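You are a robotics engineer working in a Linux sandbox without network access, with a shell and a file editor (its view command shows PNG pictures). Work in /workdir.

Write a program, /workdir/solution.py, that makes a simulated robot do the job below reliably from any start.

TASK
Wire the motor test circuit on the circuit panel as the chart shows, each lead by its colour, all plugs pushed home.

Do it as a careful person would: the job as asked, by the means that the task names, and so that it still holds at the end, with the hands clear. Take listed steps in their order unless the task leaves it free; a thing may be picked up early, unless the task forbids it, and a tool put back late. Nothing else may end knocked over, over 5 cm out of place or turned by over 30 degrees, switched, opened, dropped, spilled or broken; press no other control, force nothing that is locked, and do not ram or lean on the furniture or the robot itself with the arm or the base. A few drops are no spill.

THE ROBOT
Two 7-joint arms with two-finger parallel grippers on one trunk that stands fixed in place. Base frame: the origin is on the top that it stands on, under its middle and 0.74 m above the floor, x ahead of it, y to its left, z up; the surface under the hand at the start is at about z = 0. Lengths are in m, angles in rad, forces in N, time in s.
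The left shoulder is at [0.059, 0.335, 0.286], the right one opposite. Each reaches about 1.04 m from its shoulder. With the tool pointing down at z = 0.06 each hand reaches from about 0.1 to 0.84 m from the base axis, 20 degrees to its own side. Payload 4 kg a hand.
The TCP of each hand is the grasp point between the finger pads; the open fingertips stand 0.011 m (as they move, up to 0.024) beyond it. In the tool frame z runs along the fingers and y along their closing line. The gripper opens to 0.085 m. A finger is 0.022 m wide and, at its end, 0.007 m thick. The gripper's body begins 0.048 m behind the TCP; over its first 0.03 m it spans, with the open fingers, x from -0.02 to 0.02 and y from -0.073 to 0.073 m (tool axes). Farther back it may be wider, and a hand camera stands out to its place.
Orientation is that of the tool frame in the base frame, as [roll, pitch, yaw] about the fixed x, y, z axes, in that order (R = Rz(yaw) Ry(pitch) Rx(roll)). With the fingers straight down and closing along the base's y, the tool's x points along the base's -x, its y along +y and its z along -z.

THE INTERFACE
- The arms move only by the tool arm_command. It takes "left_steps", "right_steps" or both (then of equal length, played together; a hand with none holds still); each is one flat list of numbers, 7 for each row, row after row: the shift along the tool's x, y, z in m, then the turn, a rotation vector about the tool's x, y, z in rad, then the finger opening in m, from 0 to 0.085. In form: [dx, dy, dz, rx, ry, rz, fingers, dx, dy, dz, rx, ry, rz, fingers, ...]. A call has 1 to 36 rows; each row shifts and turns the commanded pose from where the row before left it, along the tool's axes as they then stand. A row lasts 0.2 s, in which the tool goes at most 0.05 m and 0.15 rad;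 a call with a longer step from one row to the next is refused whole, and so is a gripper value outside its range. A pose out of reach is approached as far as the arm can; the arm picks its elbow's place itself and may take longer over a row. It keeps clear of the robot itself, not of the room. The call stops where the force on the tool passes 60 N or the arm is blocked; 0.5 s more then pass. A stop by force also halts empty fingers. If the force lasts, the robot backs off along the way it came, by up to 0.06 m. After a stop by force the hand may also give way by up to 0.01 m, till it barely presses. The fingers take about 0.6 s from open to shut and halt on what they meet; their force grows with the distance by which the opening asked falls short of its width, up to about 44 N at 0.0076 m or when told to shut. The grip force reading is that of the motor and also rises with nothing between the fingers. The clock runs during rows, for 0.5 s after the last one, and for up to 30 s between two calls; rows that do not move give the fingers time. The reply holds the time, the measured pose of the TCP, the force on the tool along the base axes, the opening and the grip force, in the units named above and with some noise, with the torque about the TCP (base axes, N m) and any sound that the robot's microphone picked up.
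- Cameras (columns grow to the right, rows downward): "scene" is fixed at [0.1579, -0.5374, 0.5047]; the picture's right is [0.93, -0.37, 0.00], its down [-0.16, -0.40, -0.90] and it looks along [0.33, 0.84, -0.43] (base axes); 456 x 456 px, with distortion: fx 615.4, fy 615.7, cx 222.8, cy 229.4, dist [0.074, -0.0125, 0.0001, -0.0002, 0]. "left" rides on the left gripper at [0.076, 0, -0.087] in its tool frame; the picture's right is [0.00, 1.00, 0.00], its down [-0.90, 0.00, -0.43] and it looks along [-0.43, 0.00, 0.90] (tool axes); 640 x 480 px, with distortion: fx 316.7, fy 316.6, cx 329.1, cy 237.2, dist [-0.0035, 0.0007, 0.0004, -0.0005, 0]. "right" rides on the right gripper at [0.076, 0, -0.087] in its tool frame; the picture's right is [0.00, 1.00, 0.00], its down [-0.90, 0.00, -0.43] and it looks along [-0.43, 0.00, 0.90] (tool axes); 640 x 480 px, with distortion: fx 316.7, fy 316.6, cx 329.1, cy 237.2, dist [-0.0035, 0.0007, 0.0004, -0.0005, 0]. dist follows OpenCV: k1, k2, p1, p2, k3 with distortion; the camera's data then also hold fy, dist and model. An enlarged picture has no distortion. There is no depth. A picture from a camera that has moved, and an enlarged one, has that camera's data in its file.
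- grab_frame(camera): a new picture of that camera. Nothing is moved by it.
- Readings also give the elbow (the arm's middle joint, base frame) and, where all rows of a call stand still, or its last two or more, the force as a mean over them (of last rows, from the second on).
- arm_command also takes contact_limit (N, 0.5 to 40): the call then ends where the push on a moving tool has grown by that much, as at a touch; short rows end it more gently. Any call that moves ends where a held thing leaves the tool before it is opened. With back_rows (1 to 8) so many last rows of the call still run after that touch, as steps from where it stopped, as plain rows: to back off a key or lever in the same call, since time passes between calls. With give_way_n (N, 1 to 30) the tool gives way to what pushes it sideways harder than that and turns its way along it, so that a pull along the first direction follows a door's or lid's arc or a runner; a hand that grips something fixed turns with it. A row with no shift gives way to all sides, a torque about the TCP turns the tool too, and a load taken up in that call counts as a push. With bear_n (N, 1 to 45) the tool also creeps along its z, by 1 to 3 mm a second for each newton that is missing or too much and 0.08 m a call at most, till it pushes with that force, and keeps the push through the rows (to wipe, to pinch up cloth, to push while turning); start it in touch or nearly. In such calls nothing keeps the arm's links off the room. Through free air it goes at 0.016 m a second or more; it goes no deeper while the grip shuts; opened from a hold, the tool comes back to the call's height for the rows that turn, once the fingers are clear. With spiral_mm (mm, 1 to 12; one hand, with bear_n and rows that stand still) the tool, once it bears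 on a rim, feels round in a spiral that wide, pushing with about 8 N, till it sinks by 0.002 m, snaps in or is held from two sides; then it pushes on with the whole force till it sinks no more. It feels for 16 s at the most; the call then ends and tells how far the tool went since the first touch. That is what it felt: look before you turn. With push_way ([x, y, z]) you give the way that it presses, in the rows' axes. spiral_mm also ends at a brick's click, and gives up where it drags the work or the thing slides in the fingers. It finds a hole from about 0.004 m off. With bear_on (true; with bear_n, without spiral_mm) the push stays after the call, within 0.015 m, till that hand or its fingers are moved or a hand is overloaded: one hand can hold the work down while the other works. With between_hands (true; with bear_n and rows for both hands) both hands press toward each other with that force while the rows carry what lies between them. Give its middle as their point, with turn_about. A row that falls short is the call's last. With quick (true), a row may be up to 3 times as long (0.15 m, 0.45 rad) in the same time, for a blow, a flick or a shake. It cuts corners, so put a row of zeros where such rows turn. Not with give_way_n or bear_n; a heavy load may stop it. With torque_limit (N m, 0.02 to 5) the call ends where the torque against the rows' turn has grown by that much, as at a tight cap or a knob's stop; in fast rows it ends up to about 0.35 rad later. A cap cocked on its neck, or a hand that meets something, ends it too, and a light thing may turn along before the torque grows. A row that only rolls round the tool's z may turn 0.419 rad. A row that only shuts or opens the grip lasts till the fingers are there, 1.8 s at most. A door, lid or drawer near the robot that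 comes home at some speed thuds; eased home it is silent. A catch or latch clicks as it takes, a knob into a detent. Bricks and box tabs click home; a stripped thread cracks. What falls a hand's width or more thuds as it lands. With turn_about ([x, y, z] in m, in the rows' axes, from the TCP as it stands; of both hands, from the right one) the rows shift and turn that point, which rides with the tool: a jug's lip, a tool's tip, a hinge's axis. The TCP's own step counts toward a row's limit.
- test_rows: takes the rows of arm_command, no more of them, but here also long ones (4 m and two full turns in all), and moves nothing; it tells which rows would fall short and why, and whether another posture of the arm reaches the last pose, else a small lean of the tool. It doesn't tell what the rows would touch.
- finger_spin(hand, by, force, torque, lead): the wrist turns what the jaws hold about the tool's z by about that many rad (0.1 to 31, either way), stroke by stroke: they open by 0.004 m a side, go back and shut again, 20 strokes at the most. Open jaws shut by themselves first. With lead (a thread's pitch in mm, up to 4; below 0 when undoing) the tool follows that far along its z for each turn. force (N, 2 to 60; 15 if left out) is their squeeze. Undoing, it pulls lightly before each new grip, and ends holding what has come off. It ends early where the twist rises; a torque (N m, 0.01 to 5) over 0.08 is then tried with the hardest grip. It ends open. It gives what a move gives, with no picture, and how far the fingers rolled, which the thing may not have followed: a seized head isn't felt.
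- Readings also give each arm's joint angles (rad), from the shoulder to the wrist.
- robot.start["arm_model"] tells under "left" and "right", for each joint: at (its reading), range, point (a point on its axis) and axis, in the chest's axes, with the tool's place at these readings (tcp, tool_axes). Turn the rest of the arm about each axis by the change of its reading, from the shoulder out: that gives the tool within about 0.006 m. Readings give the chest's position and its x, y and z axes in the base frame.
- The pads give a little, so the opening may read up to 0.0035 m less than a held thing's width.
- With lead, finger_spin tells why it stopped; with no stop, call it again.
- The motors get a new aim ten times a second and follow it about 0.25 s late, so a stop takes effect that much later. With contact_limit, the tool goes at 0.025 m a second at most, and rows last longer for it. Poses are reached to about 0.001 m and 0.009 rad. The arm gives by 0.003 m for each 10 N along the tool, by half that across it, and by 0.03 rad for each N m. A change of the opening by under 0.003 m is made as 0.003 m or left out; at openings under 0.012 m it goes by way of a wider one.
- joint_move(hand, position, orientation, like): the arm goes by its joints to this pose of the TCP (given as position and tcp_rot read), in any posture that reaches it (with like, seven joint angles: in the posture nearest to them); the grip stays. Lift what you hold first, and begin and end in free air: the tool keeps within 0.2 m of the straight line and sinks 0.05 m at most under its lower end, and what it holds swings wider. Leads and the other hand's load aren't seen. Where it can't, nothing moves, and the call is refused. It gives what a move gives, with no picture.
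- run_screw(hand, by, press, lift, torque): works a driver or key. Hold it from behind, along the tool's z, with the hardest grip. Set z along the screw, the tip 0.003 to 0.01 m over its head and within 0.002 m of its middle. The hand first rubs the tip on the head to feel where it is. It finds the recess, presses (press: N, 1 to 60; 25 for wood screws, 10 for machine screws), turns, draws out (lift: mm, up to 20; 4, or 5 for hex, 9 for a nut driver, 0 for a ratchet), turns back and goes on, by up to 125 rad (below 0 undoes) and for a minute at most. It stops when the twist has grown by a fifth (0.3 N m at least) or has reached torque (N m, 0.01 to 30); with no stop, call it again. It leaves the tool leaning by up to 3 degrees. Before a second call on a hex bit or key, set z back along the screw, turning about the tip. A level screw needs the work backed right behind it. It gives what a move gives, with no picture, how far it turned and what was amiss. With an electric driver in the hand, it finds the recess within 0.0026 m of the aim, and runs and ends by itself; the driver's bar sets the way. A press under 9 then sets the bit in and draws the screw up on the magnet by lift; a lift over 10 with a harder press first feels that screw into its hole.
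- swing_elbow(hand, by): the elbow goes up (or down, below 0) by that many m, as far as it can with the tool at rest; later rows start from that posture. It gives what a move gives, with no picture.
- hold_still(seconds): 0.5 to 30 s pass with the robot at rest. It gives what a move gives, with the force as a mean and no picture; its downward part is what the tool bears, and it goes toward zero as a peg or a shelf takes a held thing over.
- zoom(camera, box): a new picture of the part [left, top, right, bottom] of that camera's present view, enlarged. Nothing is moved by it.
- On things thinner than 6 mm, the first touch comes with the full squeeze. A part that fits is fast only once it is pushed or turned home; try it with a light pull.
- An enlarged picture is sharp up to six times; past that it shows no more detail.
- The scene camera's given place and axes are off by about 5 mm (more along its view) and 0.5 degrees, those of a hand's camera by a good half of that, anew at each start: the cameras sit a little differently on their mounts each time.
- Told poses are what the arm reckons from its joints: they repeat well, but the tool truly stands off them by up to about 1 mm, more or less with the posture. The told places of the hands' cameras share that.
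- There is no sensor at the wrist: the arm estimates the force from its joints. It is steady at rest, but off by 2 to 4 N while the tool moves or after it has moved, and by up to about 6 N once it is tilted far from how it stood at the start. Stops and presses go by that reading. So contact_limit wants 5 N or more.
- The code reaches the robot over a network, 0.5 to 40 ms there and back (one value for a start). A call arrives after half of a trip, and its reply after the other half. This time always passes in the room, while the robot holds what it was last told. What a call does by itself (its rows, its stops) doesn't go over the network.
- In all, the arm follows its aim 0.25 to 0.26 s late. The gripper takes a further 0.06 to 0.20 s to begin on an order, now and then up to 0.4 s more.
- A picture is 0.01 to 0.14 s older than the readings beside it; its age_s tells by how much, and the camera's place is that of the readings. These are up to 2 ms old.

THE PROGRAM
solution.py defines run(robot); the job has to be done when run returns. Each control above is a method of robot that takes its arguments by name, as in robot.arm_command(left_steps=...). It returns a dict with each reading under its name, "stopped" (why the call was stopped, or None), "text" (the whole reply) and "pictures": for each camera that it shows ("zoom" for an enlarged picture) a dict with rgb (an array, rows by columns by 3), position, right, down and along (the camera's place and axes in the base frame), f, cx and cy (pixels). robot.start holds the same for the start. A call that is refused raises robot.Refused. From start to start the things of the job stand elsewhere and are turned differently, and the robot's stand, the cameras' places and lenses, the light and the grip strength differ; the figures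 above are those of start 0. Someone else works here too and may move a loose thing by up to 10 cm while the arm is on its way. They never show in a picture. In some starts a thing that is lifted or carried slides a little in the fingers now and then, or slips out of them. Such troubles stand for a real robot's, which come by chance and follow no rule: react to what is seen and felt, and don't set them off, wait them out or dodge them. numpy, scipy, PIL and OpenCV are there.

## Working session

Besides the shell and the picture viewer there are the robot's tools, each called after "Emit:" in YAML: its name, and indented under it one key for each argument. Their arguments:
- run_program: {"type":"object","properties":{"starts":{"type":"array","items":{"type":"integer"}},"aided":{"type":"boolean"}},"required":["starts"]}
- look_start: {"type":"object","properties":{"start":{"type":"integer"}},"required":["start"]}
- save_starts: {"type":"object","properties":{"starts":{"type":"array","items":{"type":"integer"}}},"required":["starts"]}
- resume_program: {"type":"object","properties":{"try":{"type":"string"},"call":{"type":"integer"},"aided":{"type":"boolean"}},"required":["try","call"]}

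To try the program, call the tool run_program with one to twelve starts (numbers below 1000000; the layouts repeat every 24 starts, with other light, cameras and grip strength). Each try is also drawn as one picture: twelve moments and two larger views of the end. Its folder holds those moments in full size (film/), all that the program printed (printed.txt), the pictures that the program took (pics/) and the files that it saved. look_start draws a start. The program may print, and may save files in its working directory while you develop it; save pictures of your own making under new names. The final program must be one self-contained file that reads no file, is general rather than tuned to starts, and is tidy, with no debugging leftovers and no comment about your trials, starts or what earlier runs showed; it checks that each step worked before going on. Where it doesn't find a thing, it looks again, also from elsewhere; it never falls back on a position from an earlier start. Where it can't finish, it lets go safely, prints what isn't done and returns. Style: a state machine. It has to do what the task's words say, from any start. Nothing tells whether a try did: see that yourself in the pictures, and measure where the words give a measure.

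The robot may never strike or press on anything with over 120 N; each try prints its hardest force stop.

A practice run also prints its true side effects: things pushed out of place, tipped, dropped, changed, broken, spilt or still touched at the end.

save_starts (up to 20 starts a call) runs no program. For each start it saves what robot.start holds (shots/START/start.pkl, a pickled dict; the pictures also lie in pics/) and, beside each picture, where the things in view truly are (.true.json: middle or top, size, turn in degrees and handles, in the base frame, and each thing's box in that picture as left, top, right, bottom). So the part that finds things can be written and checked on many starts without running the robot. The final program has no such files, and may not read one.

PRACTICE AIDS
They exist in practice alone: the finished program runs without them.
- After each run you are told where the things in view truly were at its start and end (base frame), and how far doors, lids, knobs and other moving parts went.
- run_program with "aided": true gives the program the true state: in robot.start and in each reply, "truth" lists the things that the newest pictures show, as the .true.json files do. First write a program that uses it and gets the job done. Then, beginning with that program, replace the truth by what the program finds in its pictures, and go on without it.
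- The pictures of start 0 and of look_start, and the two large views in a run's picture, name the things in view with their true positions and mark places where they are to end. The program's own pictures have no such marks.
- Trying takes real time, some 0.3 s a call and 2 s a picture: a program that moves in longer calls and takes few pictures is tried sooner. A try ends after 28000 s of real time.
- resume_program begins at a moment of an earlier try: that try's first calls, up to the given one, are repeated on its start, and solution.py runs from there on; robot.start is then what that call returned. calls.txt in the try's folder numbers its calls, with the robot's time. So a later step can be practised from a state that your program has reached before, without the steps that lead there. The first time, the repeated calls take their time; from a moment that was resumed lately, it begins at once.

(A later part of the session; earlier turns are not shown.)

View /workdir/tmp/a.png

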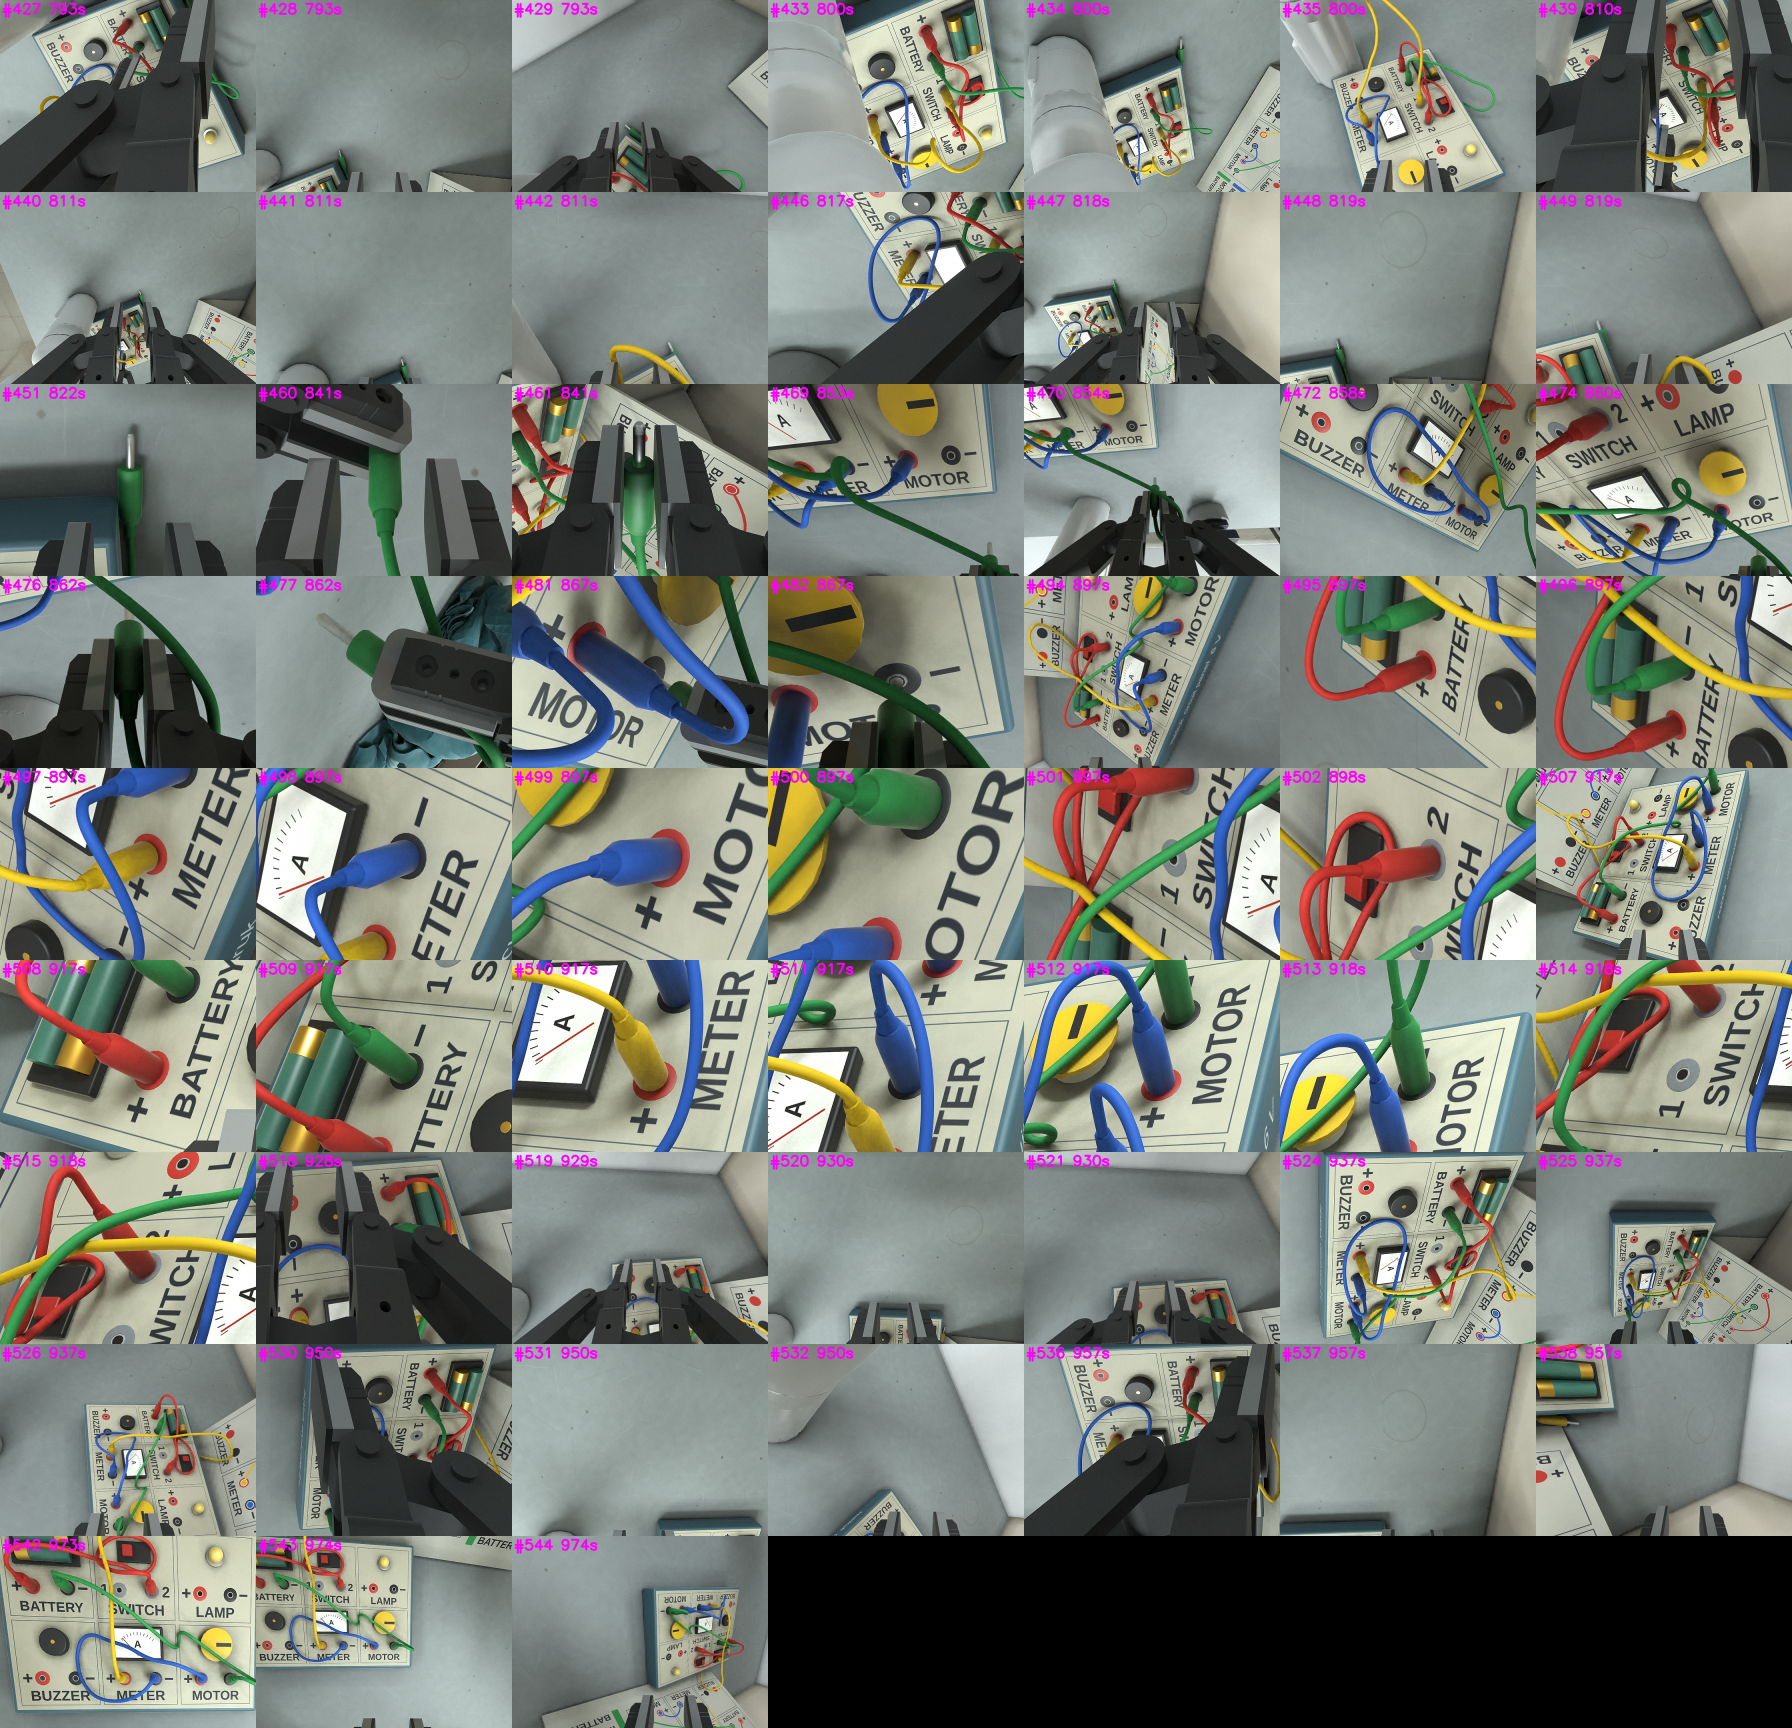

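```bash
cd /workdir; cat src/a_geometry.py; sed -n '/^class Room/,$p' src/b_arm.py; sed -n '1,75p' src/b_arm.py
```

```text
"""Wire the motor test circuit as the chart shows.

A plug lies flat but has to go in upright, so one hand picks it up by the front of
its sleeve, and the other takes it over from behind and pushes it into its socket.

The states of the job (see Job):
    first            survey -> seek_chart -> calibrate -> read
    for each plug    watch -> approach -> pick -> hand_over -> insert -> let_stand
    when needed      shove, lay_down, unplug, and recover after any step that has failed
    last             inspect, and press for a plug that is not home
"""
import contextlib
import functools
import heapq
import itertools
from dataclasses import dataclass, field

import cv2
import numpy as np
from scipy.optimize import least_squares
from scipy.spatial.distance import cdist
from scipy.spatial.transform import Rotation

MM = 0.001
UP = np.array([0.0, 0.0, 1.0])
OTHER = {"left": "right", "right": "left"}

# The panel, in its own axes: x to its right, y to its far edge, z up from the table.
PANEL_HALF = np.array([0.136, 0.099])
FACE = 0.040
PARTS = ("BATTERY", "SWITCH", "LAMP", "BUZZER", "METER", "MOTOR")
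SOCKETS = {
    f"{part} {('12' if part == 'SWITCH' else '+-')[pole]}": np.array(
        [0.0861 * (index % 3 - 1) + 0.034 * (pole - 0.5), (0.031, -0.061)[index // 3], FACE])
    for index, part in enumerate(PARTS) for pole in (0, 1)}
COLLAR = 0.0075
# Middle and half size of the part that belongs to each pair of sockets.
PART_PLACES = MM * np.array([(-86, 68, 30, 17), (0, 68, 16, 10), (86, 68, 8, 8),
                             (-86, -24, 13, 13), (0, -24, 27, 18), (86, -24, 17, 17)])

# The chart is a leaning card with a drawing of the panel; its origin is under its middle.
CHART_WIDTH, CHART_LENGTH, CHART_SLOPE = 0.42, 0.30, np.radians(62)
DRAWING_MIDDLE, DRAWING_SCALE = np.array([-0.0592, 0.1442, 0]), 1.106

PIN, PLUG_BODY, SLEEVE = 0.016, 0.035, 0.011
FINGERTIP = 0.024


class Trouble(Exception):
    """A step did not work."""


# ---------------------------------------------------------------- geometry

def unit(vector):
    return vector / np.linalg.norm(vector, axis=-1, keepdims=True)


def heading(degrees, down=0.0):
    """The direction with this azimuth that points so many degrees downward."""
    a, b = np.radians(degrees), np.radians(down)
    return np.array([np.cos(a) * np.cos(b), np.sin(a) * np.cos(b), -np.sin(b)])


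def azimuth(vector):
    return np.degrees(np.arctan2(vector[1], vector[0]))


def angle_between(a, b):
    return np.degrees(np.arccos(np.clip(unit(a) @ unit(b), -1, 1)))


def rotate(vector, axis, degrees):
    return Rotation.from_rotvec(np.radians(degrees) * axis).apply(vector)


def across(vector, axis):
    """The direction at right angles to axis that is nearest to vector."""
    return unit(vector - axis * (axis @ vector) + 1e-9)


def frame(origin, z, x):
    """The pose at origin with this z axis, and with its x axis as near to x as it can be."""
    z = unit(np.asarray(z, float))
    x = across(x, z)
    pose = np.eye(4)
    pose[:3] = np.column_stack([x, np.cross(z, x), z, origin])
    return pose


def motion(shift=(0, 0, 0), turn=(0, 0, 0)):
    pose = np.eye(4)
    pose[:3, :3] = cv2.Rodrigues(np.asarray(turn, float))[0]
    pose[:3, 3] = shift
    return pose


def on_table(x, y, yaw):
    return motion((x, y, 0), (0, 0, yaw))


def shifted(pose, offset):
    moved = pose.copy()
    moved[:3, 3] += offset
    return moved


def inverse(pose):
    return np.linalg.inv(pose)


def place(pose, points):
    return np.asarray(points) @ pose[:3, :3].T + pose[:3, 3]


def turn_of(matrix):
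    return Rotation.from_matrix(matrix).as_rotvec()


def gap(a, b):
    """Distance and angle (rad) between two poses."""
    cosine = (np.trace(a[:3, :3].T @ b[:3, :3]) - 1) / 2
    return np.linalg.norm(a[:3, 3] - b[:3, 3]), np.arccos(np.clip(cosine, -1, 1))


def box_distance(points, boxes):
    """Signed distance from each point to the nearest of the boxes, given as (low, high)."""
    x, y, z = (np.abs(points[..., axis, None] - boxes[:, :, axis].mean(1)) - np.ptp(boxes[:, :, axis], axis=1) / 2
               for axis in range(3))
    outside = np.sqrt(np.maximum(x, 0) ** 2 + np.maximum(y, 0) ** 2 + np.maximum(z, 0) ** 2)
    return (outside + np.minimum(np.maximum(np.maximum(x, y), z), 0)).min(-1)


def segment_distance(points, a, b):
    share = np.clip((points - a) @ (b - a) / ((b - a) @ (b - a)), 0, 1)
    return np.linalg.norm(points - a - share[..., None] * (b - a), axis=-1)


def box_points(boxes, spacing):
    """Points along the edges of the boxes."""
    found = []
    for low, high in boxes:
        counts = np.ceil((high - low) / spacing).astype(int) + 1
        points = np.stack(np.meshgrid(*map(np.linspace, low, high, counts)), -1).reshape(-1, 3)
        found.append(points[(np.isclose(points, low) | np.isclose(points, high)).sum(1) >= 2])
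    return np.vstack(found)


def tilt_and_yaw(pose):
    """A tool's orientation as a tilt from straight down, and a yaw before that tilt."""
    z = pose[:3, 2]
    axis = np.cross(-UP, z)
    tilt = axis * np.arctan2(np.linalg.norm(axis), -z[2]) / max(np.linalg.norm(axis), 1e-9)
    return tilt, np.radians(azimuth(Rotation.from_rotvec(-tilt).apply(pose[:3, 0])))


def sweep(start, end, pace=0.04, long_way=False):
    """Poses, one for each row, that lead straight from start to end and ease in and out."""
    (tilt0, yaw0), (tilt1, yaw1) = tilt_and_yaw(start), tilt_and_yaw(end)
    yaw = (yaw1 - yaw0 + np.pi) % (2 * np.pi) - np.pi
    if long_way:
        yaw -= np.copysign(2 * np.pi, yaw)
    rows = max(gap(start, end)[0] / pace, np.hypot(yaw, np.linalg.norm(tilt1 - tilt0)) / 0.125)
    steps = np.r_[0.5, np.ones(int(rows)), 0.5] if rows > 1 else np.ones(1)
    share = (np.cumsum(steps) / steps.sum())[:, None]
    turns = (Rotation.from_rotvec(tilt0 + share * (tilt1 - tilt0))
             * Rotation.from_rotvec((yaw0 + share * yaw) * UP))
    poses = np.tile(np.eye(4), (len(share), 1, 1))
    poses[:, :3, :3] = turns.as_matrix() @ np.diag([1.0, -1.0, -1.0])
    poses[:, :3, 3] = start[:3, 3] + share * (end[:3, 3] - start[:3, 3])
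    return list(poses)


def chain(*poses, pace=0.025):
    return [step for a, b in zip(poses, poses[1:]) for step in sweep(a, b, pace)]


def climb(score, start, spread, rounds=12, crowd=120):
    """The parameters near start at which score, a function of many of them at once, is highest."""
    noise = np.random.default_rng(0).standard_normal((rounds, crowd // 2, len(start)))
    middle, cover = np.array(start, float), np.diag(np.square(spread))
    for draws in noise:
        steps = np.vstack([draws, -draws]) @ np.linalg.cholesky(cover).T
        best = steps[np.argsort(-score(middle + steps))[:crowd // 7]]
        middle = middle + best.mean(0)
        cover = 0.8 * best.T @ best / len(best) + 0.2 * cover
    return middle


class Room:
    """What is known of the things that the robot has to keep clear of."""
    panel: np.ndarray = None
    chart: np.ndarray = None
    labels: list = None
    walls: dict = field(default_factory=dict)

    def socket(self, name):
        return place(self.panel, SOCKETS[name])

    def screens(self):
        """The panel and the chart as boxes that hide things from a camera."""
        boxes = ((self.panel, np.eye(4), PANEL_BOX - 0.002 * UP),
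                 (self.chart, CHART_FACE, np.array([[[-0.21, 0, -0.01], [0.21, CHART_LENGTH, -0.002]]])))
        return [(pose @ face, box) for pose, face, box in boxes if pose is not None]

    def wall_distance(self, name, points):
        normal, offset = self.walls[name]
        return offset - points @ normal

    def ground_distance(self, points):
        """Distance to the table and the panel."""
        distance = points[..., 2]
        if self.panel is not None and distance.min() < 0.14:
            local = place(inverse(self.panel), points)
            distance = np.minimum(distance, box_distance(local, PANEL_BOX))
            distance = np.minimum(distance, box_distance(local, PART_BOXES) - 0.0015)
        return distance

    def chart_distance(self, points):
        local = place(inverse(self.chart @ CHART_FACE), points)
        above = points[..., 2] - CHART_LENGTH * np.sin(CHART_SLOPE)
        return np.max([local[..., 2], np.abs(local[..., 0]) - CHART_WIDTH / 2, above], axis=0)

    def side_distance(self, points):
        """Distance to the robot's mast, the chart, the walls and the shelf on the back wall."""
        distances = [segment_distance(points, np.zeros(3), np.array([-0.13, 0, 1.0])) - 0.06]
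        distances += [self.wall_distance(name, points) for name in self.walls]
        if self.chart is not None:
            distances.append(self.chart_distance(points))
        if len(self.walls) == 2:
            beyond = np.array([self.wall_distance("back", points) - 0.33, 0.655 - points[..., 2],
                               0.54 - self.wall_distance("left", points)])
            distances.append(np.linalg.norm(np.maximum(beyond, 0), axis=0) + np.minimum(beyond.max(0), 0))
        return np.min(distances, axis=0)


# ---------------------------------------------------------------- the robot's body and the room

CAMERA = frame((0.0756, 0, -0.0865), (-0.4304, 0, 0.9026), np.array([0.0, 1.0, 0.0]))
FINGER_BOXES = 4


def gripper_boxes(opening):
    """The gripper in tool axes; the first boxes are the fingers."""
    half, spread = opening / 2 / MM, 0.13 * (opening / MM - 11)
    boxes = [((-x, min(side * (half + inner), side * (half + outer)), back),
              (x, max(side * (half + inner), side * (half + outer)), front))
             for x, inner, outer, back, front in
             ((11, 0, 7, -13.5, 24), (8, 7, 14, -13.5, 18), (14, 0, 30, -35, -13.5))
             for side in (-1, 1)]
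    boxes += [((-17, -53 - spread, -50), (17, 53 + spread, -35)),
              ((-17, -63 - spread, -75), (17, 63 + spread, -50)),
              ((-20, -43, -100), (20, 43, -48)), ((-38, -38, -170), (38, 38, -100)),
              ((-53, -17, -118), (-30, 17, -82)), ((61, -14, -114), (97, 14, -82)),
              ((30, -45, -163), (76, 45, -133))]
    return np.array(boxes) * MM


NARROW = 0.021
HAND_BOXES = gripper_boxes(NARROW)
FINGER_POINTS = box_points(HAND_BOXES[:FINGER_BOXES], 0.011)
HAND_POINTS = box_points(HAND_BOXES[FINGER_BOXES:], 0.045)
# How far each of these points has to stay from the table and the panel.
MARGINS = np.r_[np.full(len(FINGER_POINTS), 0.0005), np.where(HAND_POINTS[:, 2] > -0.02, 0.002, 0.008)]
# The arm's thickness at the points of its skeleton; the elbow and the wrist stand out.
LINK_RADII = MM * np.array([50, 47, 47, 47, 47, 47, 55, 75, 55, 47, 47, 47, 50, 62, 50, 42, 42, 42])
ELBOW = 7
KNOTS = [0, ELBOW, 13, 17]
SKELETON = np.column_stack([np.interp(np.arange(18), KNOTS, knot) for knot in np.eye(4)])


class Arm:
    """The kinematics of one arm."""

    def __init__(self, model, chest):
        self.at = np.array(model["at"])
        self.low, self.high = np.array(model["range"]).T
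        self.points = place(chest, model["point"])
        self.axes = unit(np.array(model["axis"]) @ chest[:3, :3].T)
        x, _, z = np.array(model["tool_axes"])
        self.tool = chest @ frame(model["tcp"], z, x)
        self.skew = np.cross(self.axes[:, None], -np.eye(3))
        self.skew_twice = self.skew @ self.skew

    def forward(self, joints):
        """The tool's pose, and a point on each joint's axis and that axis."""
        change = (joints - self.at)[:, None, None]
        links = np.tile(np.eye(4), (8, 1, 1))
        links[1:, :3, :3] += np.sin(change) * self.skew + (1 - np.cos(change)) * self.skew_twice
        links[1:, :3, 3] = self.points - (links[1:, :3, :3] @ self.points[..., None])[..., 0]
        for index in range(2, 8):
            links[index] = links[index - 1] @ links[index]
        turns = links[:7, :3, :3]
        points = (turns @ self.points[..., None])[..., 0] + links[:7, :3, 3]
        return links[7] @ self.tool, points, (turns @ self.axes[..., None])[..., 0]

    @staticmethod
    def jacobian(tool, points, axes):
        arms = tool[:3, 3] - points
        sway = axes[:, [1, 2, 0]] * arms[:, [2, 0, 1]] - axes[:, [2, 0, 1]] * arms[:, [1, 2, 0]]
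        return np.hstack([sway, axes]).T

    def follow(self, joints, poses, strict=True):
        """The last joint angles and the skeletons along these poses; None if the arm can't.

        Unless strict, only the last pose has to be reached.
        """
        skeletons = []
        tool, points, axes = self.forward(joints)
        margin = min(0.07, (joints - self.low).min() - 0.01, (self.high - joints).min() - 0.01)
        for pose in poses:
```

```bash
cd /workdir; cat src/f_plans.py
```

```text
# ---------------------------------------------------------------- grips and plans

BITE = 0.007
HOVER = motion((0, 0, -0.07))
APPROACH = motion((0.025, 0, -0.045))
SAFE_HEIGHT = 0.16
LEASH = 0.265
# Places round a socket's middle at which the pin feels for the hole.
PROBES = [MM * reach * heading(turn)
          for reach, turns in ((0, [0]), (1.3, (0, 180, 240, 120, 60, 300)), (2.4, (180, 0))) for turn in turns]
JAW_BOXES = np.vstack([HAND_BOXES, gripper_boxes(SLEEVE)[:FINGER_BOXES]])
JAW_POINTS = box_points(JAW_BOXES[[0, 1, 2, 3, -4, -3]], 0.004)
BODY_POINTS = box_points(HAND_BOXES[FINGER_BOXES:], 0.012)


def raised(pose):
    return shifted(pose, max(SAFE_HEIGHT - pose[2, 3], 0.01) * UP)


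def plug_clearance(poses, plugs):
    """How near the gripper comes to any of the plugs."""
    if not plugs:
        return 1.0
    behind, radius = MM * np.array([(-14, 2), (-7, 2), (3, 5.5), (11, 5.5), (19, 5.5), (27, 4), (33, 3)]).T
    points = np.array([plug.at(behind) for plug in plugs])
    return min((box_distance(place(inverse(pose), points), HAND_BOXES) - radius).min() for pose in poses)


@dataclass(frozen=True)
class Pinch:
    """A way to take a lying plug from above.

    side is 1 with the camera over the pin and -1 with it over the cord. The tool leans toward
    the cord, rolls round the plug and is skewed against it by so many degrees, and its pads
    reach as far as bite behind the sleeve's front face.
    """
    hand: str
    side: int
    lean: float
    roll: float
    skew: float
    bite: float

    @property
    def cost(self):
        return (0.8 * (self.hand == "right") + 0.35 * (self.side < 0) + abs(self.lean) / 40
                + min(abs(self.roll) / 20, 0.6) + abs(self.skew) / 25 + 30 * max(self.bite - 0.022, 0))

    def pose(self, plug, room):
        """The tool's pose, as deep as the ground allows, or None."""
        over = rotate(across(UP, plug.axis), plug.axis, self.roll)
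        axis, lean = rotate(plug.axis, over, self.skew), np.radians(self.lean)
        down, onward = np.sin(lean) * axis - np.cos(lean) * over, np.cos(lean) * axis + np.sin(lean) * over
        tip = plug.at(self.bite) + 0.011 * onward if lean >= 0 else plug.at(self.bite - 0.022) - 0.011 * onward
        for depth in np.arange(5, 1.9, -0.25) * MM:
            pose = frame(tip + (depth / np.cos(lean) - FINGERTIP) * down, down, self.side * onward)
            if room.ground_distance(place(pose, FINGER_POINTS)).min() > (0.8 if self.roll else 1.4) * MM:
                return pose
        return None


def pinches(plug, for_hand_over):
    """The ways to take a plug, the most promising first."""
    rolls = (0, -8, 8) if abs(plug.axis[2]) < 0.5 else range(-150, 181, 30)
    shapes = ((0, 10, 20, 30, 45), rolls, (0, -10, 10), [BITE]) if for_hand_over else (
        (0, -20, 20, -40, 40, 60), rolls, (0, -20, 20), (0.022, 0.012, 0.034))
    return sorted(itertools.starmap(Pinch, itertools.product(OTHER, (1, -1), *shapes)), key=lambda each: each.cost)


def between_jaws(plug):
    """A plug in tool axes, as the jaws set it when they shut."""
    return Plug(plug.front * (1, 0, 1), unit(plug.axis * (1, 0, 1)))


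@dataclass(frozen=True)
class Takeover:
    """A way to take a held plug from behind.

    The taker's camera is twisted round the plug, away from the giver, and its tool leans
    against the plug, by so many degrees.
    """
    twist: float
    lean: float

    @property
    def cost(self):
        return 0.3 * bool(self.twist) + abs(self.twist) / 400 + abs(self.lean - 20) / 50

    def plug_frame(self, held):
        return frame(held.front, held.axis, rotate(across(-UP, held.axis), held.axis, self.twist))

    def pose(self, held):
        """The taker's pose in the giver's tool axes, or None if the hands would meet."""
        grip = self.plug_frame(held) @ motion(turn=(0, -np.radians(self.lean), 0)) @ motion(-FINGERTIP * UP)
        for stick_out in np.arange(11.5, 16.6, 0.5) * MM:
            pose = shifted(grip, -stick_out * held.axis)
            if box_distance(place(pose, JAW_POINTS), JAW_BOXES).min() > 1.8 * MM:
                gaps = [box_distance(place(each, BODY_POINTS), HAND_BOXES).min() for each in (pose, pose @ APPROACH)]
                return pose if min(gaps) > 0.008 else None
        return None


TAKEOVERS, STRAIGHT_TAKEOVERS = ([Takeover(twist, lean) for twist in (0, -60, 60, -80, 80, -110, 110) for lean in leans]
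                                 for leans in ((20, 10), (4,)))


def winding(poses, anchor):
    """By how many degrees a held cord, which leaves opposite the camera, is wound round the hand after these poses."""
    turns = [(azimuth(pose[:3, 3] - anchor) - azimuth(pose[:3, 0]) + 180) % 360 - 180 for pose in poses]
    return abs(np.degrees(np.unwrap(np.radians(turns))[-1]))


@dataclass
class Meeting:
    """How a plug changes hands: the giver's path and the taker's grip."""
    path: list
    takeover: Takeover


class Planner:
    """Finds moves that the arms can make, without moving them."""

    def __init__(self, rig):
        self.rig, self.room = rig, rig.room

    def reach_down(self, stance, grip, other):
        """The path to over a grip near the table, and the stance when lifted again; or None."""
        rig, top = self.rig, raised(grip @ HOVER)
        if not rig.arms[stance.hand].within_reach(np.array([grip, grip @ HOVER, top])).all():
            return None
        if rig.clearance([grip], other, None) < 0 or not (found := rig.route(stance, top, other)):
            return None
        lifted = rig.trace(found[1], chain(top, grip @ HOVER, grip, grip @ HOVER, top), other)
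        return lifted and (found[0] + chain(top, grip @ HOVER), lifted)

    def shoving(self, stance, pinch, plug, away, other, seated):
        """The poses in which shut fingertips, a little off its line, push a plug back by its pin; or None."""
        axis = across(plug.axis, UP)
        ahead = plug.front + (PIN + BITE + 0.006) * axis + 0.004 * away
        ahead[2] = SLEEVE / 2 + FACE * (plug.front[2] > FACE)
        start = Pinch(pinch.hand, pinch.side, pinch.lean, 0, 0, BITE).pose(Plug(ahead, axis), self.room)
        for length in (0.05, 0.035, 0.022) if start is not None else ():
            stroke = [start, *sweep(start, shifted(start, -length * axis), 0.005)]
            path = chain(stance.pose, start @ HOVER, start, stroke[-1], stroke[-1] @ HOVER, pace=0.02)
            if plug_clearance(path, seated) > 0.002 and self.rig.trace(stance, path, other):
                return stroke
        return None

    def upright(self, held, socket, height, camera):
        """The tool's pose that holds a plug's front face so high over a socket, its camera at an azimuth."""
        wanted = frame(self.room.socket(socket) + height * UP, -UP, heading(camera))
        return wanted @ inverse(frame(held.front, held.axis, heading(0)))

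    def insertion(self, stance, held, socket, seated, other, leash, tried=()):
        """The path to over a socket and the camera's azimuth there, or None.

        The cord leaves the fingers opposite the camera. It should go off the panel, toward the
        rest of the lead if that still lies beside the panel, and not wind round the hand.
        """
        def cost(camera):
            top = self.upright(held, socket, 0.075, camera)
            return (abs(camera - best) + 20 * (round(camera - best) % 30 > 0)
                    + 3 * (max(winding([top], leash[0]) - 95, 0) if leash else 0)
                    + 500 * sum(angle_between(heading(camera), heading(old)) < 45 for old in tried))

        outward = (0 if leash else -1, np.sign(SOCKETS[socket][1]), 0)
        best, wound = azimuth(-self.room.panel[:3, :3] @ outward), None
        for camera in sorted(best + np.arange(-165, 181, 15), key=cost):
            top, home = (self.upright(held, socket, height, camera) for height in (0.075, 0))
            if not self.rig.arms[stance.hand].within_reach(home) or plug_clearance([home], seated) < 0.002:
                continue
            found = self.rig.route(stance, top, other, leash)
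            if found and self.rig.trace(found[1], chain(top, home, home @ HOVER), other):
                if not leash or winding([stance.pose, *found[0]], leash[0]) < 185:
                    return found[0], camera
                wound = wound or (found[0], camera)
        return wound

    def stroke(self, held, socket, camera, way, distance, seated):
        """The poses that draw the pin that way over a socket, just clear of the face, from before a cord on."""
        poses, low = [], self.upright(held, socket, PIN + 0.0014, camera)
        for reach in np.arange(distance - 0.0055, 0.026, 0.002):
            pose, pin = shifted(low, reach * way), self.room.socket(socket) + reach * way + 0.007 * UP
            if (self.room.ground_distance(pin[None])[0] < 0.004 or plug_clearance([pose], seated) < MM
                    or any(np.linalg.norm(pin - plug.front) < 0.016 for plug in seated)):
                break
            poses.append(pose)
        return poses

    def meeting_frames(self, giver):
        """Plug frames for a handover, with x toward the taker's camera, and their costs."""
        edge = place(self.room.panel, (-PANEL_HALF[0], 0, 0))[1]
        sign = 1 if giver == "left" else -1
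        x, y, z, turn, pitch, roll = np.array(list(itertools.product(
            (0.28, 0.32, 0.36, 0.40, 0.44), np.arange(-0.24, 0.121, 0.04), (0.17, 0.21),
            (-45, -20, 0, 20, 45), (10, 25, 40), (-45, -22, 0, 22, 45)))).T
        frames = np.tile(np.eye(4), (len(x), 1, 1))
        angles = np.column_stack([90 * sign + turn, 90 + pitch, 180 + roll])
        frames[:, :3, :3] = Rotation.from_euler("ZYZ", angles, degrees=True).as_matrix()
        frames[:, :3, 3] = np.column_stack([x, edge + y, z])
        costs = (4 * np.abs(x - 0.36) + 2.5 * np.abs(y - 0.12) + 4 * (z - 0.17) + np.abs(turn) / 100
                 + np.abs(pitch - 25) / 100 + np.abs(roll) / 200)
        return frames, costs

    def meeting(self, giver, held, taker, socket, seated, leash, takeovers=TAKEOVERS):
        """A handover, from the stances giver and taker, after which the plug can go into its socket."""
        rig, options = self.rig, []
        frames, costs = self.meeting_frames(giver.hand)
        costs += 0.15 * np.random.default_rng(0).random(len(costs))
        if leash:
            costs[np.linalg.norm(frames[:, :3, 3] - leash[0], axis=1) > leash[1]] = np.inf
        for takeover in takeovers:
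            if (grip := takeover.pose(held)) is None:
                continue
            gives = frames @ inverse(takeover.plug_frame(held))
            total, fit = costs + takeover.cost, np.isfinite(costs)
            for hand, poses in ((giver.hand, gives), (giver.hand, gives @ HOVER),
                                (taker.hand, gives @ grip), (taker.hand, gives @ grip @ APPROACH)):
                wrists = poses[:, :3, 3] - 0.31 * poses[:, :3, 2]
                fit &= rig.arms[hand].within_reach(poses) & (self.room.side_distance(wrists) > 0.07)
                fit &= poses[:, 2, 2] < -0.25
                total += np.maximum(poses[:, 2, 2] + 0.65, 0)
            best = np.flatnonzero(fit)[np.argsort(total[fit])][:400]
            for rank, index in enumerate(best[np.unique(np.geomspace(1, len(best), 24).astype(int) - 1)]
                                         if len(best) else []):
                options.append((total[index] + 0.03 * rank, gives[index], grip, takeover))
        for _, give, grip, takeover in sorted(options, key=lambda option: option[0])[:60]:
            take = give @ grip
            if rig.clearance([give, take], None, 0.1).min() < 0:
                continue
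            path, giving = rig.route(giver, give, taker, leash) or (None, None)
            near = giving and rig.route(taker, take @ APPROACH, giving)
            taking = near and rig.trace(near[1], chain(take @ APPROACH, take), giving)
            gone = taking and rig.trace(giving, chain(give, give @ HOVER), taking)
            if gone and self.insertion(taking, held.moved(inverse(grip)), socket, seated, gone, leash):
                return Meeting(path, takeover)
        return None

    def laying(self, stance, held, other, others, leash, avoid):
        """The path to over a free place where a held plug is easy to take, and the pose that lays it there."""
        rig = self.rig
        edge = place(self.room.panel, (-PANEL_HALF[0], 0, 0))[1]
        now, options = held.moved(stance.pose), []
        for x, y, yaw in itertools.product(np.arange(0.24, 0.47, 0.03), edge + np.arange(0.05, 0.25, 0.03),
                                           range(0, 360, 30)):
            plug = Plug(np.array([x, y, SLEEVE / 2 + MM]), heading(yaw))
            if leash and np.linalg.norm(plug.at(PLUG_BODY) - leash[0]) > leash[1] - 0.02:
                continue
            away = unit((plug.front - leash[0]) * (1, 1, 0)) if leash else heading(135)
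            space = min([np.linalg.norm(plug.middle - each.middle) for each in [*others, *avoid]] + [0.07])
            options.append((angle_between(plug.axis, away) / 120 + angle_between(plug.axis, now.axis) / 300
                            + 3 * abs(x - 0.36) + 2 * abs(y - edge - 0.14) - 25 * space, plug))
        options = [plug for _, plug in sorted(options, key=lambda option: option[0]) if self.is_handy(plug)][:40]
        poses = []
        for pitch, plug, side in itertools.product((0, 15, 30, 50, 75), options, (1, -1)):
            rise = max((PIN * np.sin(np.radians(pitch)) - 0.003), 0)
            wanted = frame(plug.front + rise * UP, heading(azimuth(plug.axis), pitch), np.cross(UP, plug.axis))
            poses.append(wanted @ inverse(frame(held.front, held.axis, np.array([0, side, 0]))))
        lowest = now.ends[now.ends[:, 2].argmin()]
        poses += [shifted(stance.pose, plug.front + rise * UP - lowest) for rise in (0, 0.02) for plug in options]
        for pose in poses:
            if pose[2, 2] > -0.4 or rig.clearance([pose], other, None) < 0 or plug_clearance([pose], others) < 0:
                continue
            top = raised(pose @ HOVER)
            found = rig.route(stance, top, other, leash)
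            if found and rig.trace(found[1], chain(top, pose, pose @ HOVER), other):
                return found[0], pose
        return None

    def is_handy(self, plug):
        """Whether the left hand can take a plug that lies so, with its tool upright."""
        grip = frame(plug.front + 0.02 * UP, -UP, plug.axis)
        return (self.rig.arms["left"].within_reach(np.array([grip, shifted(grip, 0.02 * heading(180))])).all()
                and self.room.side_distance(plug.front[None] + 0.1 * UP)[0] > 0.11)
```

```bash
cd /workdir; sed -n '1,235p' src/c_vision.py
```

```text
# ---------------------------------------------------------------- pictures

# Hue, half the range of hue, and saturation of each lead.
COLOURS = {"red": (2, 19, 0.62), "yellow": (46, 19, 0.68), "green": (122, 32, 0.5), "blue": (222, 17, 0.6)}


class Camera:
    """A camera at one place, and the boxes that hide things from it."""

    def __init__(self, pose, screens, focus=317.0, middle=(329, 237), size=(640, 480)):
        self.pose, self.screens = pose, screens
        self.focus, self.middle, self.size = focus, np.array(middle), np.array(size)

    @property
    def eye(self):
        return self.pose[:3, 3]

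    def project(self, points):
        seen = (points - self.eye) @ self.pose[:3, :3]
        return self.middle + self.focus * seen[..., :2] / np.maximum(seen[..., 2:], MM)

    def at_height(self, pixels, height):
        flat = (pixels - self.middle) / self.focus
        ray = np.concatenate([flat, np.ones_like(flat[..., :1])], -1) @ self.pose[:3, :3].T
        return self.eye + ray * (height - self.eye[2]) / np.minimum(ray[..., 2:], -0.01)

    def pixel_size(self, point):
        return np.maximum((point - self.eye) @ self.pose[:3, 2], 0.02) / self.focus

    def shows(self, points):
        """Which of the points are in the picture and not hidden."""
        pixels = self.project(points)
        seen = ((pixels > 1) & (pixels < self.size - 2)).all(-1)
        for pose, boxes in self.screens:
            eye = place(inverse(pose), self.eye)
            rays = place(inverse(pose), points) - eye + 1e-9
            for low, high in boxes - eye:
                if (low > 0).any() or (high < 0).any():
                    a, b = low / rays, high / rays
                    enter, leave = np.minimum(a, b).max(-1), np.maximum(a, b).min(-1)
                    seen &= (enter > leave) | (enter > 1) | (leave < 0)
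        return seen


class View(Camera):
    """A picture from the camera that sits at mount on a tool."""

    def __init__(self, picture, tool, mount, screens):
        self.rgb, self.tool = picture["rgb"].astype(np.float32), tool
        super().__init__(tool @ mount, screens, picture["f"], (picture["cx"], picture["cy"]),
                         self.rgb.shape[1::-1])
        self.whiteness = self.rgb.min(-1)
        self.tints = {}

    def sample(self, image, points):
        """The image's values at rows and columns of points; zero outside the picture."""
        return cv2.remap(image, self.project(points).astype(np.float32), None, cv2.INTER_LINEAR)

    def in_sight(self, depth=0.2):
        """For each pixel, whether it sees as far as this depth, or down to the table."""
        pixels = np.stack(np.meshgrid(*(np.arange(2, n, 5.0) for n in self.size)), -1)
        flat = (pixels - self.middle) / self.focus
        rays = np.concatenate([flat, np.ones_like(flat[..., :1])], -1) @ self.pose[:3, :3].T
        points = self.eye + rays * np.minimum(depth, self.eye[2] / np.maximum(-rays[..., 2:], 0.01))
        return cv2.resize(self.shows(points).astype(np.float32), tuple(self.size))

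    def tint(self, colour, blur=1.0, close=False):
        """For each pixel, from 0 to 1, how much it has of a lead's colour.

        In a close view the gloss on a plug shows, so that a paler colour counts in full.
        """
        blur = round(max(blur, 0.4), 1)
        if (colour, close) not in self.tints:
            hue, width, full = COLOURS[colour]
            smooth = cv2.GaussianBlur(self.rgb, (0, 0), 1.3 if close else 0.7)
            h, s, v = cv2.split(cv2.cvtColor(smooth, cv2.COLOR_RGB2HSV))
            gate = np.exp(-np.square(np.square(((h - hue + 180) % 360 - 180) / width)))
            full *= 0.58 if close else 1
            self.tints[colour, close] = np.clip((s * v / (v + 5) - 0.12) / (full - 0.12), 0, 1) * gate
        if (colour, close, blur) not in self.tints:
            self.tints[colour, close, blur] = cv2.GaussianBlur(self.tints[colour, close], (0, 0), blur)
        return self.tints[colour, close, blur]

    def foreign(self, colour):
        """For each pixel, how much it has of the colours of the other leads."""
        if colour not in self.tints:
            self.tints[colour] = np.max([self.tint(other) for other in COLOURS if other != colour], axis=0)
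        return self.tints[colour]


def grid(xs, ys):
    x, y = np.meshgrid(xs, ys)
    return np.stack([x, y, np.zeros_like(x)], -1)


def peak(image, allowed=True):
    """The place of the highest allowed value inside an image's border, to a part of a pixel."""
    inside = np.where(allowed, image[1:-1, 1:-1], -np.inf)
    row, column = np.add(np.unravel_index(inside.argmax(), inside.shape), 1)
    parts = [np.clip((c - a) / (4 * b - 2 * a - 2 * c + 1e-6), -1, 1)
             for a, b, c in (image[row, column - 1:column + 2], image[row - 1:row + 2, column])]
    return np.array([column + parts[0], row + parts[1], 0])


# ---------------------------------------------------------------- walls, panel and chart

def find_wall(views, facings, offsets, span, least):
    """The straight foot of a wall as (normal, offset), or None.

    It lies across one of the azimuths facings, within offsets, and the least length of it has
    to be seen within span.
    """
    distances = np.arange(*offsets, 0.003)
    points = grid(distances, np.arange(*span, 0.006))
    bare = [cv2.erode(view.in_sight(1.0), np.ones((9, 9))) - 2 * sum(view.tint(colour, 2) for colour in COLOURS)
            for view in views]
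    best = 0.035, None
    for facing in facings:
        line = place(on_table(0, 0, np.radians(facing)), points)
        shade = np.log(np.vstack([view.sample(view.rgb, line) for view in views]) + 5)
        seen = np.vstack([view.sample(mask, line) for view, mask in zip(views, bare)]) > 0.6
        step, seen = shade[:, 4:] - shade[:, :-4], seen[:, 4:] & seen[:, :-4]
        usable = seen.sum(0) * 0.006 > least
        if usable.any():
            step = np.nanmedian(np.where(seen[..., None], step, np.nan)[:, usable], axis=0)
            strength = np.abs(step.mean(1)) + 4 * step.std(1)
            if strength.max() > best[0]:
                best = strength.max(), (heading(facing), distances[1:-3][usable][strength.argmax()])
    return best[1]


def find_left_wall(views, facings, offsets):
    return find_wall(views, facings, offsets, (-0.62, -0.1), 0.11)


def find_back_wall(views, left_wall, offsets):
    normal, end = left_wall
    return find_wall(views, [azimuth(normal) - 90], offsets, (-0.6, end - 0.02), 0.15)


class Pattern:
    """The light and dark places of a flat face that is fixed to a thing on the table."""

    STEP = 0.003

    def __init__(self, face, low, high, marks):
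        self.face = face
        self.points = grid(*(np.arange(a, b, self.STEP) for a, b in zip(low, high)))
        fine = grid(*(np.arange(3 * n) * MM + a - MM for a, n in zip(low, self.points.shape[1::-1])))
        shade = np.full(fine.shape[:2], 0.62, np.float32)
        for x, y, half_x, half_y, value in marks:
            shade[(np.abs(fine[..., 0] - x) < half_x) & (np.abs(fine[..., 1] - y) < half_y)] = value
        shade = cv2.resize(shade, self.points.shape[1::-1], interpolation=cv2.INTER_AREA)
        self.detail = self.detail_of(shade, np.ones_like(shade))

    @staticmethod
    def detail_of(shade, seen):
        sharp, soft = (cv2.GaussianBlur(shade * seen, (0, 0), blur)
                       / (cv2.GaussianBlur(seen, (0, 0), blur) + 1e-6) for blur in (0.9, 6))
        return (sharp / (soft + 1e-6) - 1) * seen

    def search(self, view, poses, reach):
        """The best match and its pose, sliding within the face by up to reach from each pose."""
        low, high = self.points[0, 0, :2] - reach, self.points[-1, -1, :2] + reach
        points = grid(*(np.arange(a, b + MM, self.STEP) for a, b in zip(low, high)))
        blur = 0.4 * self.STEP / view.pixel_size(poses[len(poses) // 2][:3, 3])
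        image = np.dstack([cv2.GaussianBlur(view.whiteness, (0, 0), max(blur, 0.5)), view.in_sight()])
        best = -1, None
        for pose in poses:
            shade, seen = cv2.split(view.sample(image, place(pose @ self.face, points)))
            detail = self.detail_of(shade, (seen > 0.99).astype(np.float32))
            detail += 0.01 * np.resize(np.float32([1, -1, 0]), detail.shape)
            match = cv2.matchTemplate(detail, self.detail, cv2.TM_CCOEFF_NORMED)
            row, column = np.unravel_index(match.argmax(), match.shape)
            if match.max() > best[0]:
                slide = self.face[:3, :3] @ (points[row, column] - self.points[0, 0])
                best = match.max(), pose @ motion(slide * (1, 1, 0))
        return best


def drawing_marks(middle, scale):
    """The sockets and the names under them, as they stand on the panel and on the chart."""
    marks = [(x, y, 0.0066, 0.0066, 0.6 if "SWITCH" in name else 0.3) for name, (x, y, _) in SOCKETS.items()]
    marks += [(x, (0.012, -0.080)[index // 3], 0.0045 * len(part), 0.005, 0.65)
              for index, (part, (x, *_)) in enumerate(zip(PARTS, PART_PLACES))]
    return [(middle[0] + scale * x, middle[1] + scale * y, scale * a, scale * b, value)
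            for x, y, a, b, value in marks]


PANEL_PATTERN = Pattern(PANEL_FACE, -PANEL_HALF - 0.008, PANEL_HALF + 0.008, [
    (0, 0, *PANEL_HALF, 0.4), (0, 0, *PANEL_HALF - 0.003, 1), *drawing_marks((0, 0), 1),
    *((*part, 0.3) for part in PART_PLACES), (*PART_PLACES[4] - (0, 0, 0.003, 0.003), 1.3)])
CHART_PATTERN = Pattern(CHART_FACE, (-0.21, 0.01), (0.21, 0.255), [
    (0, 0.15, 0.22, 0.15, 1), *drawing_marks(DRAWING_MIDDLE, DRAWING_SCALE),
    *((0.101, y, 0.0064, 0.0224, 0.25) for y in 0.058 + 0.0573 * np.arange(4)),
    *((0.155, y, 0.04, 0.006, 0.65) for y in 0.046 + 0.028 * np.arange(8))])


def find_discs(view, face, middles, radius, reach=0.005):
    """Where the discs that should be near these middles on a face are in the picture; NaN if unsure."""
    step = 0.25 * MM
    count = int((radius + reach) / step) + 9
    patch = grid(*[np.arange(-count, count + 1) * step] * 2)
    out = (np.linalg.norm(patch, axis=-1) - radius) / (0.55 * MM)
    kernel = out * np.exp(-out ** 2 / 2)
    kernel = np.where(kernel > 0, kernel / kernel[kernel > 0].sum(), -kernel / kernel[kernel < 0].sum())
    ring = np.array([heading(a) for a in range(0, 360, 10)]) * [[[radius - MM]], [[radius + MM]]]
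    found = np.full((len(middles), 2), np.nan)
    for index, middle in enumerate(middles):
        if not view.shows(place(face, middle + ring[1])).all():
            continue
        shade = view.sample(view.whiteness, place(face, middle + patch))
        fit = cv2.filter2D(shade, -1, kernel)
        spot = middle + patch[0, 0] + step * peak(fit, np.linalg.norm(patch, axis=-1)[1:-1, 1:-1] < reach)
        inner, outer = view.sample(view.whiteness, place(face, spot + ring))
        if (outer - inner).min() > 0.05 * np.median(outer) and outer.min() > 0.7 * np.median(outer):
            found[index] = view.project(place(face, spot))
    return found


def fit_pose(view, pose, points, pixels, least=3):
    """The pose on the table that brings a thing's points to these pixels; None if they disagree."""
    good = ~np.isnan(pixels[:, 0])
    if good.sum() < least:
        return None
    size = view.pixel_size(pose[:3, 3]) / MM

    def misses(change):
        seen = view.project(place(pose @ on_table(*change), points[good]))
        return np.append(size * (seen - pixels[good]), 30 * change[2])

    fit = least_squares(misses, np.zeros(3), loss="soft_l1", f_scale=0.5, x_scale=0.01)
    return pose @ on_table(*fit.x) if np.median(np.abs(fit.fun)) < 0.9 else None
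```

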